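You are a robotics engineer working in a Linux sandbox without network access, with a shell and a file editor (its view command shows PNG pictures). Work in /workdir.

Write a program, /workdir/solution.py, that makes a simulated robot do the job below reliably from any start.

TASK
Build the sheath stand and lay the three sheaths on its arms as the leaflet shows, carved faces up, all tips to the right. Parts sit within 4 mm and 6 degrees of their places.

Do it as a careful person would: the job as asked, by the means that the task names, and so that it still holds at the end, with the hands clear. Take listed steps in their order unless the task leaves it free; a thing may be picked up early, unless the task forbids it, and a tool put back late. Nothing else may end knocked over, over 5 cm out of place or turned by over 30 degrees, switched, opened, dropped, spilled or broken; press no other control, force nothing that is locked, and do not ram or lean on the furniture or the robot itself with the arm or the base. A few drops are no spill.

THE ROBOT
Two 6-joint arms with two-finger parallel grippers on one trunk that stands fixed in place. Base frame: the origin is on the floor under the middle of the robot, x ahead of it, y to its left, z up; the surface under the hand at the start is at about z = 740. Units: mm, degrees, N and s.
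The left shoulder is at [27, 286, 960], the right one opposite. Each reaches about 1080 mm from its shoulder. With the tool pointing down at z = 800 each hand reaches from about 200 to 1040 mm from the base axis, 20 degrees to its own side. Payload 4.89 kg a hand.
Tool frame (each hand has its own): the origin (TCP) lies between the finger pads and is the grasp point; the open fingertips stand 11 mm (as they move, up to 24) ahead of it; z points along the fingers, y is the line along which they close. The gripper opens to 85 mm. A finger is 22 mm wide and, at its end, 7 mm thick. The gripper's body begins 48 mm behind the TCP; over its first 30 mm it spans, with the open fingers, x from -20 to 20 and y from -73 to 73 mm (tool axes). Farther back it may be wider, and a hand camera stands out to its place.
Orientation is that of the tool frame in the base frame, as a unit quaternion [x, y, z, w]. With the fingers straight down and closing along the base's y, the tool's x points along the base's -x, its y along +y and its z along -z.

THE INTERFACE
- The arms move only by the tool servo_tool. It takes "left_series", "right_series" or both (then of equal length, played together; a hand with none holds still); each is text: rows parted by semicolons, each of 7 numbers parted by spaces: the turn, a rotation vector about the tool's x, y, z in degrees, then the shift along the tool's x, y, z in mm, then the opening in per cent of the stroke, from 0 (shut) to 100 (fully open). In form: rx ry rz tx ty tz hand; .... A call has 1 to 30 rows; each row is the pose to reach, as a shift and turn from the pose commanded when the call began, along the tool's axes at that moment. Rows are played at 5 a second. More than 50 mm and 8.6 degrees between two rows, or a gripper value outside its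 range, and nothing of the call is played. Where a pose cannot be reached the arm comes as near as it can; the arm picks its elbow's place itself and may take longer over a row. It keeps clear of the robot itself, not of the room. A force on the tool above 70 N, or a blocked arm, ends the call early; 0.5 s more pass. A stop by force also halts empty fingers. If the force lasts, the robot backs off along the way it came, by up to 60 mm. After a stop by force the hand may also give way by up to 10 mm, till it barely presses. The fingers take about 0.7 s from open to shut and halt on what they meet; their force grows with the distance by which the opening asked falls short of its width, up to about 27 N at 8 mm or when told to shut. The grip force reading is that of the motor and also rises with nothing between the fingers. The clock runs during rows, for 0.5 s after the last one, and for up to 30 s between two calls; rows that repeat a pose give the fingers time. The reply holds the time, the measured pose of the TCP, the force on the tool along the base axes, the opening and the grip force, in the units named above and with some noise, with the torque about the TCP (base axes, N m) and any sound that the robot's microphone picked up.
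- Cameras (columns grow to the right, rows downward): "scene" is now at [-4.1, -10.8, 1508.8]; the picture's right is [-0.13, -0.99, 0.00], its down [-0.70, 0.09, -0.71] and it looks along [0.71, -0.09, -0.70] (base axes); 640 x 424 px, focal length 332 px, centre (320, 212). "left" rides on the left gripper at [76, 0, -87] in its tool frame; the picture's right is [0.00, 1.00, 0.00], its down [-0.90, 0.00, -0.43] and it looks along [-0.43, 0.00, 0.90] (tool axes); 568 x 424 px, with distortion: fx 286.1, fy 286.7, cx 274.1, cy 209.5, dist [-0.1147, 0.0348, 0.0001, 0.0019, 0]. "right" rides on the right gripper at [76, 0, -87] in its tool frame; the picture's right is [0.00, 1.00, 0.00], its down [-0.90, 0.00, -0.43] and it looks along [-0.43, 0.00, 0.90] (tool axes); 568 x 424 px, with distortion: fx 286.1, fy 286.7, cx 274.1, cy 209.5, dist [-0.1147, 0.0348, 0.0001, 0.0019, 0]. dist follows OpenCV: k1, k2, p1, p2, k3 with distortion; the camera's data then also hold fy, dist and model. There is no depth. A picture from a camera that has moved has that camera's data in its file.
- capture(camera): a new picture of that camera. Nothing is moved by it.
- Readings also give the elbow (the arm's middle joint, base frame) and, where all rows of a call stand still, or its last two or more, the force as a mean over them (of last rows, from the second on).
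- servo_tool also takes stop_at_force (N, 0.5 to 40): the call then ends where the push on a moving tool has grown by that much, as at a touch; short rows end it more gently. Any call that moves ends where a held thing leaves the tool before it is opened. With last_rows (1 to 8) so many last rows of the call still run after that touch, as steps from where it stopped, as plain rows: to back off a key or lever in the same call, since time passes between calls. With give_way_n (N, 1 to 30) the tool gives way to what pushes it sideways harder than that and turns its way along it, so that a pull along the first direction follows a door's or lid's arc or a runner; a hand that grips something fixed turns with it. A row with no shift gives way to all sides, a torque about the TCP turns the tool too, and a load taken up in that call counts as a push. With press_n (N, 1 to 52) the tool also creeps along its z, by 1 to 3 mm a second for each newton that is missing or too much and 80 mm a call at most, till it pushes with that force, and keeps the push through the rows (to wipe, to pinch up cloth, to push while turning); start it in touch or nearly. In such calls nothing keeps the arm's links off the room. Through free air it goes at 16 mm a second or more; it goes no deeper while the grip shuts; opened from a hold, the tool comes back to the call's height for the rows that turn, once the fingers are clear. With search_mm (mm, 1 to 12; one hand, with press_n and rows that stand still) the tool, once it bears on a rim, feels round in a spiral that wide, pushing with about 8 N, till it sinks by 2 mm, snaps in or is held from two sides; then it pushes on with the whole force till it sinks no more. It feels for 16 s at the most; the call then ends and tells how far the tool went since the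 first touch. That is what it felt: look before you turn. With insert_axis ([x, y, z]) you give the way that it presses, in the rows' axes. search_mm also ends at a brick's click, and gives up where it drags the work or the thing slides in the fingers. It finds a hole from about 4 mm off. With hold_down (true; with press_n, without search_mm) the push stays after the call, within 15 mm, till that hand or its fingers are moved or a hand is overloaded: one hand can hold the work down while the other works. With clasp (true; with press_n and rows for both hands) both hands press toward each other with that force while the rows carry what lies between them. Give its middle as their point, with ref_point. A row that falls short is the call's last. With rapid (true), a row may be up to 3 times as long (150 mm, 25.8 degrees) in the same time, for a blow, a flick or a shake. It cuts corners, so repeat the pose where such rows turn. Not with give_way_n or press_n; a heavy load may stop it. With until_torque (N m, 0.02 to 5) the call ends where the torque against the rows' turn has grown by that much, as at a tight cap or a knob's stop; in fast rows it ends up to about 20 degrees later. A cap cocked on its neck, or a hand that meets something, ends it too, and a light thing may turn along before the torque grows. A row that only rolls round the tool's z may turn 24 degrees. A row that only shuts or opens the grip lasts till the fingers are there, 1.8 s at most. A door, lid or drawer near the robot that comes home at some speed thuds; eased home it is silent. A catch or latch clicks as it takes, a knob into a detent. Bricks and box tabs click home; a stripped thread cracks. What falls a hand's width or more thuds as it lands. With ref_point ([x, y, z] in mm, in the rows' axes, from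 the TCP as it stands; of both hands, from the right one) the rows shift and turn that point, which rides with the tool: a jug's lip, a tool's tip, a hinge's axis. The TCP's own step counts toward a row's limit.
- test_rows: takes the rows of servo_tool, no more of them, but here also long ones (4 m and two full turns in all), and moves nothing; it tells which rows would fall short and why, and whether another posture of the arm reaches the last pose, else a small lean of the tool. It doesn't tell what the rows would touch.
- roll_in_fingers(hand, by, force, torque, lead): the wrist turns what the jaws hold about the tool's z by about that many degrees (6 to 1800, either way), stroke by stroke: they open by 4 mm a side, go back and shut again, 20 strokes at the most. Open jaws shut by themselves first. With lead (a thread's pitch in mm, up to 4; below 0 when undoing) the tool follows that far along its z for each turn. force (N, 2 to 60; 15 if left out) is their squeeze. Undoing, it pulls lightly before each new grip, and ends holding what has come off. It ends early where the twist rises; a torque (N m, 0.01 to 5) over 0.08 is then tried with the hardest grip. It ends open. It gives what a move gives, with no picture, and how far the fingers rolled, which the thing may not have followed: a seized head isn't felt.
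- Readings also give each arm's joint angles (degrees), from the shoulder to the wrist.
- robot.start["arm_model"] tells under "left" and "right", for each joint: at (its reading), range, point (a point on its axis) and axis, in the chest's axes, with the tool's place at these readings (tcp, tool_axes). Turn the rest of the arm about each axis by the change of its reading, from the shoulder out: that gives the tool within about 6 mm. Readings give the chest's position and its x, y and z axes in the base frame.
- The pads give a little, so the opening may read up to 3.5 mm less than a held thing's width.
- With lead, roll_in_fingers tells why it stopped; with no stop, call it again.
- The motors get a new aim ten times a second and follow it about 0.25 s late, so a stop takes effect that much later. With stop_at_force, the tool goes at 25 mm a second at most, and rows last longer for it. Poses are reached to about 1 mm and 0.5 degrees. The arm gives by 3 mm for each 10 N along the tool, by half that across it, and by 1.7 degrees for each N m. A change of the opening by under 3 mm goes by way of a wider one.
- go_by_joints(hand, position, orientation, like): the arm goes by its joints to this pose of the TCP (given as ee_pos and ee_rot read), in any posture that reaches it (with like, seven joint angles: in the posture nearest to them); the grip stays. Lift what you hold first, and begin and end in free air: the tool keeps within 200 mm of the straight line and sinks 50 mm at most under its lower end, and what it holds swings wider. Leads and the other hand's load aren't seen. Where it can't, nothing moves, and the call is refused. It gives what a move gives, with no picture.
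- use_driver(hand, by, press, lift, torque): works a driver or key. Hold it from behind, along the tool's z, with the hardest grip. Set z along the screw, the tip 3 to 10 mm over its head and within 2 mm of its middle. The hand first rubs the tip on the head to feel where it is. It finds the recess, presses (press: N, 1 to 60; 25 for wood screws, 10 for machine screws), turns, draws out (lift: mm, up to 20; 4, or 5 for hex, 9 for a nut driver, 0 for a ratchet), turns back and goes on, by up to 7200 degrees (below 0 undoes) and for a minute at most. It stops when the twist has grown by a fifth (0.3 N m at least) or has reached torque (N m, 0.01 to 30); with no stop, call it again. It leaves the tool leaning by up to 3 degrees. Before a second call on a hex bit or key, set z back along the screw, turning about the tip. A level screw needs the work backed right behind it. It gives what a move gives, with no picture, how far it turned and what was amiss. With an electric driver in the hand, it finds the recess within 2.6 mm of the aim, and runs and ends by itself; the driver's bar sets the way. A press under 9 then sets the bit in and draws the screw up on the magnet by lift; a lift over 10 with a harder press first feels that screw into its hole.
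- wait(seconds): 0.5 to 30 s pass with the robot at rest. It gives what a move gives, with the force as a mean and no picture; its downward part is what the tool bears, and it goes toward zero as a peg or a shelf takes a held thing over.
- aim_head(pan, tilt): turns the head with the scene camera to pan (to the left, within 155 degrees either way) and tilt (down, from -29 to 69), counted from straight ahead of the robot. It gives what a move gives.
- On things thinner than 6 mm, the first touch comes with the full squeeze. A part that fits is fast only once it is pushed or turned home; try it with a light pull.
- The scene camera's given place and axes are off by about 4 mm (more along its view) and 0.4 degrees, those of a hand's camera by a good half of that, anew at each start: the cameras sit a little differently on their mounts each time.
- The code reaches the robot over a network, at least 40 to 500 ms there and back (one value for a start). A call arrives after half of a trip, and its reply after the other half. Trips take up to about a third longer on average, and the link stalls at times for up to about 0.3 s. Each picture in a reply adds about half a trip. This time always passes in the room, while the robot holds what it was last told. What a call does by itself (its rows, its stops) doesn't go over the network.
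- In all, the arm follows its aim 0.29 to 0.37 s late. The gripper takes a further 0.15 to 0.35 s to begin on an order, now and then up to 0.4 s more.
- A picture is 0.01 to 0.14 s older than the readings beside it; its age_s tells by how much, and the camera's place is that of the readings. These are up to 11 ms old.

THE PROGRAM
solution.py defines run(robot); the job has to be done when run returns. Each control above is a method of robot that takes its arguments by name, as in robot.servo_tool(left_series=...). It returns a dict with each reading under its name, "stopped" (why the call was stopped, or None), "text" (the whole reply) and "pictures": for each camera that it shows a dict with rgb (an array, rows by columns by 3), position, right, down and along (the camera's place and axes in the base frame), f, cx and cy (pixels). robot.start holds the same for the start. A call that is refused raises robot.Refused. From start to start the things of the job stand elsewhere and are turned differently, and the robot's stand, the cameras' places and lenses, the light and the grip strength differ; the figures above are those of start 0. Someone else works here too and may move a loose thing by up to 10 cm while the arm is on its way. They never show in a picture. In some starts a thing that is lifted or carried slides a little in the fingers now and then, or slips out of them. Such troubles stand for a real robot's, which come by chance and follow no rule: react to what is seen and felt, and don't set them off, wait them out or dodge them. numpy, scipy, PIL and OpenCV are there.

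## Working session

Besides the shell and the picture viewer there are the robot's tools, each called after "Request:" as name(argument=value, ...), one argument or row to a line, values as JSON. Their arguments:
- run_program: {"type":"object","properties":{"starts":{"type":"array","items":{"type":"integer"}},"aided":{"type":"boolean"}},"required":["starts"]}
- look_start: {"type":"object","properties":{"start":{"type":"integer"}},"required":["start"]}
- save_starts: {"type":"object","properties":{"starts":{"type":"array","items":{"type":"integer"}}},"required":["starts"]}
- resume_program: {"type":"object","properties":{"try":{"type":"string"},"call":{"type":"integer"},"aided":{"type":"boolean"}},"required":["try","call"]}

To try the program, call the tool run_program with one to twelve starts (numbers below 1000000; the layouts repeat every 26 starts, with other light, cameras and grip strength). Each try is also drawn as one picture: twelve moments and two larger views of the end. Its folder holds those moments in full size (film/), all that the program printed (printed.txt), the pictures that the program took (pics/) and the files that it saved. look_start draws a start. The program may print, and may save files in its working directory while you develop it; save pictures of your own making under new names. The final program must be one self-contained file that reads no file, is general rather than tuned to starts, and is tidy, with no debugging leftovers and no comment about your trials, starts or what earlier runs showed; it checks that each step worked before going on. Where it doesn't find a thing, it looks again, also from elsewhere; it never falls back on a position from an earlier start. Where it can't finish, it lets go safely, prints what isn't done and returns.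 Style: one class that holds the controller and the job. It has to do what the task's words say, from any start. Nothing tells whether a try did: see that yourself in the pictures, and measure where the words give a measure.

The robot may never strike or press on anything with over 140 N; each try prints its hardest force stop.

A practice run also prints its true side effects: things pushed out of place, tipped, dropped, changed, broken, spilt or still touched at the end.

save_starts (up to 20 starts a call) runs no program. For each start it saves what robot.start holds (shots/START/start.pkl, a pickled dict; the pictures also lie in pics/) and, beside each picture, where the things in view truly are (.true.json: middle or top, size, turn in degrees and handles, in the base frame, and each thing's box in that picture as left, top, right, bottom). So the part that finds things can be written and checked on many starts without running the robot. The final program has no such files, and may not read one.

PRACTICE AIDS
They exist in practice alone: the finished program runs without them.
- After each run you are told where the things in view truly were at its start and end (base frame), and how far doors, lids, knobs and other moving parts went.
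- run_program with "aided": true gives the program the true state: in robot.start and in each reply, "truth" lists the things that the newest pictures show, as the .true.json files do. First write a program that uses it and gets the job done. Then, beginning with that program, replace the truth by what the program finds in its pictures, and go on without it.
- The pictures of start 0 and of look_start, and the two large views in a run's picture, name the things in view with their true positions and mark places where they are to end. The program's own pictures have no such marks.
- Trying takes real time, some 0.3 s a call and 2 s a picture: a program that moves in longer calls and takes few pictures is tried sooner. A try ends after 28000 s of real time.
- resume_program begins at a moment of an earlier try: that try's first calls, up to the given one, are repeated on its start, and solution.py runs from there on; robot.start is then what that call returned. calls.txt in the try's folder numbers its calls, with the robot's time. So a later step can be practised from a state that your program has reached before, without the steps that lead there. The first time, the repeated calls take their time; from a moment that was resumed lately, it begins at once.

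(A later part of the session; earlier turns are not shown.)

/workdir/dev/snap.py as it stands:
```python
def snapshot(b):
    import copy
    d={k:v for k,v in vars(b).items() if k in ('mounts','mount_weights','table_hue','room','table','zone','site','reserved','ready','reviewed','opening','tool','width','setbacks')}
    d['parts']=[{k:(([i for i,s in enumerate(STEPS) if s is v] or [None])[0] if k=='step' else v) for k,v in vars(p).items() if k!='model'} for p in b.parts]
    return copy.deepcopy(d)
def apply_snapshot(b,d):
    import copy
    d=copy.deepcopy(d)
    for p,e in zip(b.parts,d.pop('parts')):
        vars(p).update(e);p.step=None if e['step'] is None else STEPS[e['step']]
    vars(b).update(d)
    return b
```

View /workdir/v/a.png

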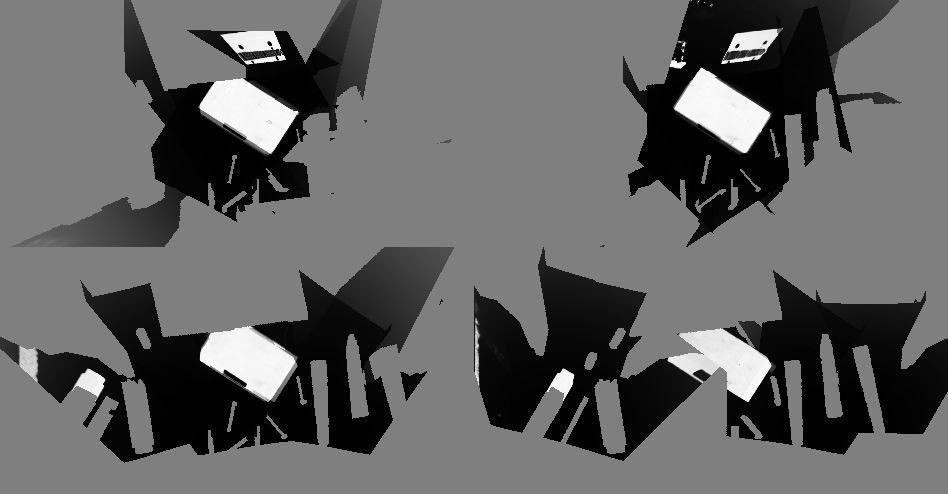

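```bash
cd /workdir; ls; wc -l src/*; cat build.sh
```

```text
build.sh
dev
pics
runs
shots
solution.py
src
start0
t.py
t2.py
tab.py
v
    22 src/00_head.py
   138 src/10_geom.py
   154 src/20_shapes.py
    91 src/25_robot.py
   447 src/30_vision.py
   238 src/35_grips.py
  1063 src/40_class.py
  2153 total
#!/bin/sh
# ./build.sh            final file;  ./build.sh dbg [extra.py]   with logging
cd /workdir; cat src/*.py > solution.py
[ "$1" = dbg ] && cat dev/snap.py dev/dbg.py $2 >> solution.py
python3 -m py_compile solution.py && rm -rf __pycache__
```

```bash
cd /workdir; sed -n 1,520p src/40_class.py
```

```text
# ---------------------------------------------------------------- the job

def joint(out, depth, force, tips, slack, beyond=.5, lean=np.eye(4), way=None, release=PLAY + 1):
    """How a kind of part goes to its seat, in the base's frame.

    out, depth: the way out of the joint, and how deep it is. force: the push that means it has caught.
    tips: the part's points that have to meet the joint. slack: how far it may shift and turn once it is in.
    beyond: how far it is pushed past its seat. lean: its pose in the hand at that time, from the seat.
    way: the shifts by which it leaves the joint. release: how much the fingers open to let it go.
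    """
    way = np.array([out * (depth + 3), out * (depth + 15)] if way is None else way)
    return Record(out=out, depth=depth, force=force, tips=np.array(tips, float), firm=firmness(*slack),
                  free=np.where(out, 1, .5 if depth else 1), beyond=beyond, lean=lean, way=way, release=release)


ENDS = [(-POST_X, 0, 0), (POST_X, 0, 0)]
JOINTS = {"upright": joint(EZ, 20, 8, [(0, 0, -113)], ((2, 2, .15), (.3, .3, 1.5))),
          "rail": joint(EZ, 26, 5, ENDS, (2, 1)),
          "arm": joint(-EY, 20.5, 2, [(0, 42.7, -5.6)], (2, 3), 2.0),
          "finial": joint(EZ, 11.5, 4, [(0, 0, -14.5)], (2, 3)),
          "sheath": joint(EZ, 0, 1.5, ENDS, ((4, 4, .3), (1.5, .2, 3)), 2.0, pose((0, 5.8, 5.5), (-18, 0, .6)),
                          [(0, -24 * k, 3 + 6.5 * k) for k in range(4)], 31)}
POSTS = [pose((x, POST_Y, 107)) for x in (-POST_X, POST_X)]

# The leaflet's steps: the kind of part and its seat in the base's frame.
STEPS = [Record(number=k, name=name, seat=seat, joint=JOINTS[name.split()[-1]]) for k, (name, seat) in enumerate(chain(
    [("upright", post) for post in POSTS],
    [("rail", pose((0, POST_Y + 14.1, 195.7)))],
    [("arm", post @ pose((0, -49.3, z + 5.6))) for z in HOLES_Z for post in POSTS],
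    [("finial", post @ pose((0, DOWEL_Y, 116.7))) for post in POSTS],
    [(name + " sheath", pose((0, -26, 121.2 + z))) for name, z in zip(("dark", "red", "pale"), HOLES_Z)]))]

SURVEY = [((640, 330, 1200), 0, -2), ((720, 260, 1150), 0, 14), ((800, 450, 1080), -75, 12)]
NOTHING = np.zeros((0, 3, 5))
PROUD = 1.0                         # how far an arm may be seen to stand out of its seat


class StandBuilder:
    """Builds the sheath stand and lays the sheaths on it. A step that goes wrong raises RuntimeError."""

    def __init__(self, robot):
        self.robot = robot
        self.parts = [Record(number=k, name=name, model=KIT[name], T=None, last=None, hand=None, seat=None, step=None)
                      for k, name in enumerate(["base"] + [step.name for step in STEPS])]
        self.base = self.parts[0]
        self.mounts = {hand: np.eye(4) for hand in HANDS}
        self.mount_weights = block_diag(*[firmness(3, .4)] * 2)
        self.table_hue = dict.fromkeys(HANDS)
        self.room = self.reserved = NOTHING
        self.table = self.zone = self.site = self.lens = None
        self.ready = self.reviewed = False
        self.setbacks, self.dice = 0, np.random.default_rng(0)
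        self.read(robot.start)
        self.opening = dict.fromkeys(HANDS, STROKE)

    # ------------------------------------------------------------ moving

    def read(self, reply):
        """Takes the hands' poses and openings from a reply; what they hold goes with them."""
        self.reply = reply
        self.tool = {hand: pose(reply[hand + "_ee_pos"], Rotation.from_quat(reply[hand + "_ee_rot"]).as_matrix())
                     for hand in HANDS}
        self.width = {hand: reply[hand + "_grip_width"] for hand in HANDS}
        for part in self.parts:
            if part.hand:
                part.T = self.tool[part.hand] @ part.held

    def load_of(self, hand):
        return next((part for part in self.parts if part.hand == hand), None)

    def arm(self, hand):
        return limbs(hand, self.tool[hand][None], self.width[hand])[0]

    def things(self, *left_out):
        """Boxes round the room's things and all parts whose place is known."""
        return np.concatenate([self.room] + [placed(part.T, part.model.boxes) for part in self.parts
                                             if part.T is not None and part not in left_out])

    def shaken(self, costs, scale):
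        """The costs with a random part that grows with each setback, so that a failed choice is not made for ever."""
        return costs + self.dice.random(len(costs)) * scale * self.setbacks

    def servo(self, hand, poses, **options):
        """One call: the tool goes through the poses. Returns why it was stopped, or None."""
        rows = [[*turn_of(step), *step[:3, 3], self.opening[hand] / STROKE * 100]
                for step in inverse(self.tool[hand]) @ np.array(poses)]
        series = ";".join(" ".join(f"{value:.3f}" for value in row) for row in rows)
        self.read(self.robot.servo_tool(**{hand + "_series": series}, **options))
        stopped = self.reply["stopped"]
        for part in self.parts:
            if part.hand and self.width[part.hand] < part.width - 3:
                self.read(self.robot.wait(seconds=.7))
                part.width = self.width[part.hand]
                if part.width < 4:
                    self.lose(part)
                    raise RuntimeError(f"the {part.name} slipped out of the fingers")
        return stopped

    def follow(self, hand, poses):
        """Takes the tool through free air, in as many calls as it needs."""
        poses = list(poses)
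        while poses:
            poses = straight(self.tool[hand], poses[0], 48, 8.3) + poses[1:]
            stopped = self.servo(hand, poses[:30])
            far, turn = apart(self.tool[hand], poses[:30][-1])
            if stopped or far > 15 or turn > 5:
                raise RuntimeError(f"the {hand} arm did not get there: {stopped or 'it fell short'}")
            poses = poses[30:]

    def glide(self, hand, goal, mm=25.0):
        self.follow(hand, straight(self.tool[hand], goal, mm, 5) + [goal])

    def lift(self, hand, shifts, mm):
        """Takes the tool through some shifts from where it is."""
        stops = [shifted(self.tool[hand], shift) for shift in (0, *shifts)]
        self.follow(hand, [T for A, B in zip(stops, stops[1:]) for T in straight(A, B, mm)] + stops[-1:])

    def settle(self, hand, goal, points, tolerance, axis):
        """Glides to the goal and corrects till some points of the tool's frame are right, seen along an axis."""
        for _ in range(4):
            self.glide(hand, goal, 10)
            if np.linalg.norm(np.cross(carry(self.tool[hand] - goal, points), axis), axis=1).max() < tolerance:
                break

    def push(self, hand, shift, force, mm=1.5):
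        """Moves the tool slowly in a straight line till it meets a force. Returns whether it did."""
        goal = shifted(self.tool[hand], shift)
        poses = straight(self.tool[hand], goal, max(mm, np.linalg.norm(shift) / 28))
        return bool(self.servo(hand, poses + [goal], stop_at_force=force))

    def set_opening(self, hand, width):
        self.opening[hand] = min(width, STROKE)
        self.servo(hand, [self.tool[hand]])

    def route_to(self, hand, goal, margin=15):
        """Tool poses of a free way to the goal for a hand and its load, or None."""
        part, start, width = self.load_of(hand), self.tool[hand], max(self.width[hand], self.opening[hand])
        fixed = np.concatenate([self.things(part), self.arm(OTHER[hand])])
        if room_at(hand, goal[None], self.opening[hand] or self.width[hand], fixed)[0] < -2:
            return None
        if part is None:
            return route(hand, start, goal, width, fixed, margin)
        front = self.zone[0][0] + 10
        return route(hand, start, goal, width, fixed, margin, placed(part.held, part.model.boxes), front,
                     (front + self.site[0, 3]) / 2 - 15)

    def travel(self, hand, goal, beyond=()):
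        """Goes to the goal round all that is known; the other arm makes room for it and for the poses beyond."""
        other, poses = OTHER[hand], np.array([goal, *beyond])
        crowded = room_at(hand, poses, self.width[hand], self.arm(other), 40).min() < 20
        way = None if crowded and not self.load_of(other) else self.route_to(hand, goal)
        if way is None and not self.load_of(other):
            self.park(other)
            way = self.route_to(hand, goal)
        way = way or self.route_to(hand, goal, 5) or self.route_to(hand, goal, 1)
        if way is None:
            raise RuntimeError(f"no free way for the {hand} arm")
        self.follow(hand, way + [goal])

    def park(self, hand):
        """Takes an arm out of the way; if the other one bars it, that goes first."""
        for margin, mover in product((15, 5, 1), (hand, OTHER[hand], hand)):
            if apart(self.tool[hand], PARKED[hand])[0] > 20:
                self.follow(mover, self.route_to(mover, PARKED[mover], margin) or [])
        if apart(self.tool[hand], PARKED[hand])[0] > 20:
            raise RuntimeError(f"no free way to park the {hand} arm")

    # ------------------------------------------------------------ looking

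    def view(self, hand):
        """A new picture from a hand's camera."""
        picture = self.robot.capture(camera=hand)["pictures"][hand]
        view = make_view(picture, hand, self.mounts[hand], self.table_hue[hand], dict(self.tool),
                         np.concatenate([self.arm(h) for h in HANDS]))
        if self.table_hue[hand] is None:
            self.table_hue[hand] = view.table
        self.lens = view
        return view

    def guess(self, part):
        """What is known of a part's pose, as the start of a fit."""
        if part.hand:
            firm = firmness_about(part.held[1, :3], .15, 6, 1.5 if part.name == "finial" else 6, .25)
        else:
            firm = part.step.joint.firm if part.step else resting(part.T)
        return Record(model=part.model, T=part.held if part.hand else part.T, firm=firm, hand=part.hand,
                      screens=self.things(part))

    def lying_parts(self):
        return [part for part in self.parts if part.hand is None and part.seat is None]

    def missing(self):
        return [part for part in self.parts if part.T is None]

    def lose(self, part):
        """Forgets where a part is, and for an upright all that was mounted on it."""
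        borne = [other for other in self.parts if other.step in STEPS[2:] and part in self.hosts_of(other.step)]
        for one in (part, *borne):
            one.last = one.last if one.T is None else one.T[:3, 3]
            one.T = one.hand = one.seat = one.step = None

    def search(self, views, rests=None):
        """Looks in the views for the parts whose place is not known, the large ones first."""
        for name in sorted({part.name for part in self.missing()}, key=lambda name: -KIT[name].half.prod()):
            parts, model = [part for part in self.missing() if part.name == name], KIT[name]
            riders = [part for part in self.parts if part.step and name == "base"]
            core = np.concatenate([model.core] + [placed(part.seat, part.model.core) for part in riders])
            found = find_lying(Record(**{**vars(model), "core": core}), views, self.things(*riders), len(parts),
                               model.rests[:rests], self.table)
            for part, guess in zip(parts, found):
                if guess.score > (SURE if rests is None else SURE / 2):
                    self.put(part, righted(guess, views))

    def observe(self, views):
        """Follows the lying parts as far as the views can tell; one that is not where it was is looked for."""
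        parts = [part for part in self.lying_parts() if part.T is not None]
        guesses = [self.guess(part) for part in parts]
        fit(guesses, views, SEEK)
        for part, guess in zip(parts, guesses):
            if guess.sight > .5 and guess.score > SURE:
                shift = np.linalg.norm(carry(guess.T - part.T, part.model.corners), axis=1).max()
                self.put(part, guess.T if shift > vagueness(guess, views) - 2 else part.T)
            elif guess.sight > .6 and guess.score < SURE * .8:
                self.lose(part)
        self.search(views)

    def put(self, part, T):
        """Notes where a part is; what is mounted goes with the base."""
        if part is self.base:
            for other in self.parts:
                if other.seat is not None:
                    other.T = T @ other.seat
        part.T = T

    def overview(self):
        """Pictures of the whole table from both hands."""
        views = []
        for place, turn, pitch in SURVEY:
            for hand in HANDS:
                self.opening[hand] = STROKE
                self.follow(hand, self.route_to(hand, camera_at(hand, place, turn, pitch)) or [])
            views += [self.view(hand) for hand in HANDS]
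        return views

    def calibrate(self, guesses, views, reaches):
        """Fits the guesses, and learns from them how the cameras sit on the hands."""
        corrections, weights = fit(guesses, views, reaches, self.mount_weights)
        self.mount_weights = inverse(inverse(weights) + inverse(block_diag(*[firmness(.15, .025)] * 2)))
        for hand in HANDS:
            self.mounts[hand] = self.mounts[hand] @ corrections[hand]
        for view in views:
            view.T = view.T @ corrections[view.hand]

    def survey(self):
        """The first look: finds the leaflet and all parts, and learns how the cameras sit."""
        views = self.overview()
        for hand in HANDS:
            self.travel(hand, camera_at(hand, (760, 120, 1050), 60, -5))
            views.append(self.view(hand))
        leaflet = find_leaflet(views)
        if leaflet is None:
            raise RuntimeError("the leaflet was not found")
        self.room = np.array([box((-8, 8), (-218, 218), (0, 305), leaflet @ pose(turn=EY * 27))])
        self.table = (520, 1260), leaflet[1, 3] + np.array([-720, 700])
        self.search(views, 2)
        found = [part for part in self.parts if part.T is not None]
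        guesses = [self.guess(part) for part in found]
        self.calibrate(guesses, views, (12, 12, 12, 10, 10, 10, 8, 8, 8, 6, 6, 6, 4, 4, 3, 3, 2, 2))
        for part, guess in zip(found, guesses):
            part.T = guess.T if guess.score > SURE and part.name == "upright" else None
        self.search(views, 1)
        self.search(views)
        self.furnish(leaflet)

    def furnish(self, leaflet):
        """Notes the wall, the next bench and the part of the table to work on, going by the leaflet in its middle."""
        x, y = leaflet[:2, 3]
        self.zone = (x - 465, y - 520), (x, y + 520)
        self.room = np.concatenate([self.room[:1], [box((-500, 1500), (y - 900, y - 775), (0, 2000)),
                                                    box((500, 1500), (y + 725, 1500), (0, 1050))]])

    def glance(self, place, rises, turns=range(0, 360, 15)):
        """A picture of a place on the table from some side, as a list; it is empty if no free hand gets there."""
        stand = NOTHING if self.base.T is None else box((-125, 125), (-70, 70), (0, 240), self.base.T)[None]
        for hand in sorted(HANDS, key=lambda hand: -(place + heading(np.mean(turns)) * 200) @ MIRROR[hand][1, :3]):
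            if not self.load_of(hand):
                self.opening[hand] = STROKE
                self.park(OTHER[hand])
                if self.take_vantage(hand, place, [], stand, rises, (260, 320), turns):
                    return [self.view(hand)]
        return []

    def find_astray(self, part, views, place):
        """Guesses for a part round a place that does not lie flat on the table: on the base, or propped on things."""
        screens, base, model = self.things(part), self.base, part.model
        alike = self.things(part, *(other for other in self.parts if other.model.stuff != model.stuff))
        guesses = [guess for lump in unexplained(views, model.stuff, place, screens, alike)
                   for guess in find_fallen(model, views, screens, lump)]
        if base.T is not None and model.stuff != base.model.stuff:
            on_top = find_lying(model, views, self.things(part, base), 3, model.rests,
                                base.T[:2, 3, None] + (-170, 170), TABLE + 2 * base.model.half[2])
            guesses += [guess for guess in on_top
                        if (np.abs(carry(inverse(base.T), guess.T[:3, 3])) < base.model.half)[:2].all()]
        return guesses

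    def look_for(self, part):
        """Looks from four sides at where a part was last: it may have fallen on or against something."""
        place = np.array([*part.last[:2], TABLE + 20])
        views = [view for turn, rises in ((110, (45, 55)), (180, (40, 50)), (180, (78, 88)), (250, (45, 55)))
                 for view in self.glance(place, rises, range(turn - 30, turn + 31, 15))]
        self.observe(views)
        if len(views) < 2 or part is self.base:
            return
        needed = SURE
        if part.T is not None:
            flat = self.guess(part)
            fit([flat], views, (3, 2, 2))
            needed = flat.score + .06
        for guess in self.find_astray(part, views, place) if needed < .76 else ():
            if guess.score > needed:
                part.T, needed = righted(guess, views), guess.score

    def look_around(self):
        """Looks for the missing parts: first where they were last, then all over the table."""
        for part in self.missing():
            if part.T is None and part.last is not None:
                self.look_for(part)
        views = []
        for x, y in product((860, 680, 1030), (0, 220, -220, 440, -440, 620, -620)):
            if self.missing():
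                views += self.glance(np.array([x, y, TABLE]), (55, 70))
                self.observe(views[-3:])
        if self.missing():
            raise RuntimeError(f"the {self.missing()[0].name} was not found")

    def vantages(self, hand, target, parts, busy, rises, distances, turns):
        """Tool poses from which the camera tells best how the parts lie round a target, the best first."""
        sights = [-heading(turn) * np.cos(rise) - EZ * np.sin(rise)
                  for turn in turns for rise in np.radians(rises)]
        places = np.array([facing(sight, -EZ, target - sight * far) for sight in sights for far in distances])
        tools = places[:, None] @ np.array([pose(turn=EZ * roll) for roll in range(0, 360, 30)]) @ inverse(CAMERA)
        q = joints(hand, tools)
        costs = np.where(leeway(q) > 6, effort(q, joints(hand, self.tool[hand])) / 30, np.inf)
        fixed, reached = np.concatenate([self.things(), busy, self.arm(OTHER[hand])]), np.isfinite(costs)
        costs[reached] += np.where(room_at(hand, tools[reached], self.opening[hand], fixed, 25) > 24, 0, np.inf)
        tools, costs = tools[np.arange(len(tools)), costs.argmin(1)], self.shaken(costs.min(1), .1)
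        order = np.argsort(costs)[:min(np.isfinite(costs).sum(), 120)]
        other_eye = self.tool[OTHER[hand]] @ CAMERA
        for part in parts:
            guess, point = self.guess(part), carry(inverse(part.T), target)
            screens = np.concatenate([guess.screens, self.arm(OTHER[hand])])
            known = guess.firm + weights_from(self.lens, other_eye, part.model, part.T, screens) / 4
            for k in order:
                own = np.concatenate([screens, hands_at(tools[k], self.opening[hand])])
                costs[k] += doubt(known + weights_from(self.lens, tools[k] @ CAMERA, part.model, part.T, own), point)
        return tools[order[np.argsort(costs[order])]]

    def take_vantage(self, hand, target, parts, busy, rises=(22, 36, 50, 65), distances=(170, 220, 280),
                     turns=range(0, 360, 15)):
        """Takes the hand to where it sees the parts round a target well. Returns whether it found such a place."""
        for tool in self.vantages(hand, target, parts, busy, rises, distances, turns)[:8]:
            way = self.route_to(hand, tool)
            if way is not None:
                self.follow(hand, way + [tool])
                return True
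        return False

    # ------------------------------------------------------------ taking things up

    def placings(self, hand, grips, goals, way, fixed, enough=40, least=1.5):
        """Cost of setting a part down with each grip, and the goal that is best for it; the first are preferred."""
        tools = (goals[:, None] @ grips.tools).reshape(-1, 4, 4)
        costs = (grips.costs + .1 * np.arange(len(goals))[:, None]).ravel()
        costs = self.shaken(costs, .5) + effort(joints(hand, tools), joints(hand, PARKED[hand])) / 6
        costs = strain(hand, tools, np.tile(grips.widths, len(goals)), way, fixed, costs, enough, least)
        costs = costs.reshape(len(goals), -1)
        return costs.min(0), costs.argmin(0)

    def meeting(self, part, giver, grip, width, takes, fixed, start):
        """The best way to hand a part over, in front of the stand or else beside or above it; or None."""
        costs = crowding(takes, grip, width)
        for spread, heights in ((130, (880, 950, 1030)), (290, (900, 1010, 1130))) if np.isfinite(costs).any() else ():
            poses = np.concatenate([shifted(TURNS, (self.zone[0][0] + x, self.site[1, 3] + y, z))
                                    for x in (70, 130) for y in (-spread, 0, spread) for z in heights])
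            plan = self.meeting_at(poses, part, giver, grip, width, takes, costs, fixed, start)
            if plan:
                return plan
        return None

    def meeting_at(self, poses, part, giver, grip, width, takes, costs, fixed, start):
        """The best hand-over with the part in one of some poses: cost, pose, the taker's grip and width; or None."""
        taker, best = OTHER[giver], np.argsort(costs)[:min(np.isfinite(costs).sum(), 8)]
        q = joints(giver, poses @ grip)
        reached = np.minimum(leeway(q), leeway(joints(giver, backed(poses @ grip, STANDOFF)))) > 8
        reached[reached] = gaps(placed(poses[reached], part.model.boxes), fixed, 26) > 25
        poses, first = poses[reached], effort(q[reached], start) / 4 + (poses[reached, 2, 3] - TABLE) / 150
        options = []
        for k in best:
            tools = poses @ takes.tools[k]
            q = joints(taker, tools)
            total = first + costs[k] + effort(q, takes.ends[k]) / 4
            total[np.minimum(leeway(q), leeway(joints(taker, backed(tools, STANDOFF)))) < 8] = np.inf
            options += [(total[n], n, k) for n in np.argsort(total)[:25] if np.isfinite(total[n])]
        if not options:
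            return None
        costs, places, chosen = (list(column) for column in zip(*sorted(options)))
        poses, takes = poses[places], subset(takes, chosen)
        giving, taking = (
            np.stack([limbs(hand, backed(poses @ tools, back), widths + PLAY) for back in (0, STANDOFF)], 1)
            for hand, tools, widths in ((giver, grip, width), (taker, takes.tools, takes.widths)))
        for k, T in enumerate(poses):
            both = np.concatenate([*giving[k], *taking[k], placed(T, part.model.boxes)])
            if (lowest(both) > TABLE + 45 and gaps(giving[k, :, -11:], np.concatenate(taking[k]), 40).min() > 30
                    and gaps(both[None], fixed, 26)[0] > 25):
                return Record(cost=costs[k], T=T, grip=takes.tools[k], width=takes.widths[k])
        return None

    def takings(self, hand, part, goals, way, fixed):
        """The grips with which a hand could set the part down, with its joint angles as it does so."""
        grips = grips_of(part.name)
        costs, best = self.placings(hand, grips, goals, way, fixed, 200)
        takes = subset(Record(tools=grips.tools, widths=grips.widths, costs=costs), np.isfinite(costs))
        takes.ends = joints(hand, goals[best[np.isfinite(costs)]] @ takes.tools)
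        return takes

    def relays(self, hand, part, takes):
        """The grips in which a hand could hold a part for the other hand to get one of its best takes."""
        grips = grips_of(part.name)
        costs = [crowding(grips, takes.tools[k], takes.widths[k]) for k in np.argsort(takes.costs)[:6]]
        return Record(tools=grips.tools, widths=grips.widths,
                      costs=self.shaken(np.min([grips.costs + np.inf, *costs], axis=0), .5),
                      ends=np.tile(joints(hand, PARKED[hand]), (len(grips.costs), 1)))

    def pickings(self, hand, part, fixed, way=LIFT, enough=400):
        """The grips with which a hand could take a part from the table."""
        grips = grips_from_above(part.name, part.T)
        tools = part.T @ grips.tools
        grips.costs = strain(hand, tools, grips.widths, way, fixed,
                             grips.costs + effort(joints(hand, tools), joints(hand, PARKED[hand])) / 6, enough)
        return subset(grips, np.isfinite(grips.costs))

    def bother(self, part, fixed):
        """How hard it is to take a part from the table; infinite if it cannot be done."""
        return min(self.pickings(hand, part, fixed, enough=10).costs.min(initial=np.inf) for hand in HANDS)

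    def choose_grip(self, parts, goals, way):
        """Which part to take up, and how: best so that it can go to a goal directly or through the other hand."""
        picks = [(part, hand, self.pickings(hand, part, self.things(part), way_out(part, self.things(part))))
                 for part in parts for hand in HANDS]
        picks = [(part, hand, grips) for part, hand, grips in picks if len(grips.costs)]
        if not picks:
            self.free_up(parts[0])
            raise RuntimeError(f"the {parts[0].name} could not be taken up where it lay")
        options = []
        for n, (part, hand, grips) in enumerate(picks):
            costs = self.placings(hand, grips, goals, way, self.things(part))[0]
            options += [(costs.min(), n, costs.argmin())] if np.isfinite(costs.min()) else []
        if not options or min(options)[0] > 12:
            for n, (part, hand, grips) in enumerate(picks):
                fixed = self.things(part)
                takes = self.takings(OTHER[hand], part, goals, way, fixed)
                plans = ((k, self.meeting(part, hand, grips.tools[k], grips.widths[k], takes, fixed,
                                          joints(hand, part.T @ grips.tools[k])))
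                         for k in np.argsort(grips.costs)[:60])
                options += islice(((grips.costs[k] + plan.cost, n, k) for k, plan in plans if plan), 6)
        _, n, k = min(options or [(grips.costs.min(), n, grips.costs.argmin()) for n, (*_, grips) in enumerate(picks)])
        part, hand, grips = picks[n]
        return part, hand, grips.tools[k], grips.widths[k]

    def close_on(self, hand, part, place, grip, width):
        """Moves the open fingers in along themselves and shuts them on the part."""
        tool, opening = place @ grip, self.opening[hand]
        self.settle(hand, backed(tool, 28), np.zeros((1, 3)), 1.0, tool[:3, 2])
        if self.push(hand, (tool - self.tool[hand])[:3, 3], 8, 5):
            self.glide(hand, backed(tool, STANDOFF))
            raise RuntimeError(f"the fingers met something on their way to the {part.name}")
        off = inverse(self.tool[hand]) @ tool
        self.set_opening(hand, 0)
        if abs(self.width[hand] - width) > (1.4 if width < 15 else 3):
            self.set_opening(hand, opening)
            self.glide(hand, backed(tool, STANDOFF))
            if part in self.lying_parts():
                self.lose(part)
            raise RuntimeError(f"the fingers did not close on the {part.name}")
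        part.hand, part.width = hand, self.width[hand]
        part.held = pose(off[:3, 3] * (1, 0, 1), turn_of(off) * (0, 1, 0)) @ inverse(grip)
        part.T = self.tool[hand] @ part.held

    def take(self, part, hand, grip, width):
        """Grips a lying part after a look from right above it. Returns False if that shows it has moved."""
        before = part.T
        self.opening[hand] = width + PLAY
        self.travel(hand, backed(before @ grip, STANDOFF), [before @ grip])
        view = self.view(hand)
        self.put(part, best_lying(self.guess(part), view))
        self.observe([view])
        if self.missing():
            raise RuntimeError(f"the {self.missing()[0].name} is not where it was")
        room = room_at(hand, (part.T @ grip)[None], width + PLAY, self.things(part))[0]
        if max(apart(before, part.T)) > 12 or room < 0:
            return False
        self.close_on(hand, part, part.T, grip, width)
        return True

    def pick(self, parts, goals, way):
        """Takes one of the parts up from the table, and returns it."""
        for _ in range(4):
            part, hand, grip, width = self.choose_grip(parts, goals, way)
            if self.take(part, hand, grip, width):
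                self.lift(hand, way_out(part, self.things(part)), 15)
                return part
        raise RuntimeError(f"the {parts[0].name} keeps moving")

    def check_hold(self, part, views):
        """Finds how a held part really lies in the fingers. Returns whether it was seen."""
        pivot = EY * min(8, np.degrees(6 / part.model.half.max()))
        rings = [[pose((6 * x, 0, 6 * z), pivot * turn) @ part.held
                  for x, z, turn in product(range(-n, n + 1), range(-n, n + 1), range(-n - 1, n + 2))] for n in (1, 3)]
```

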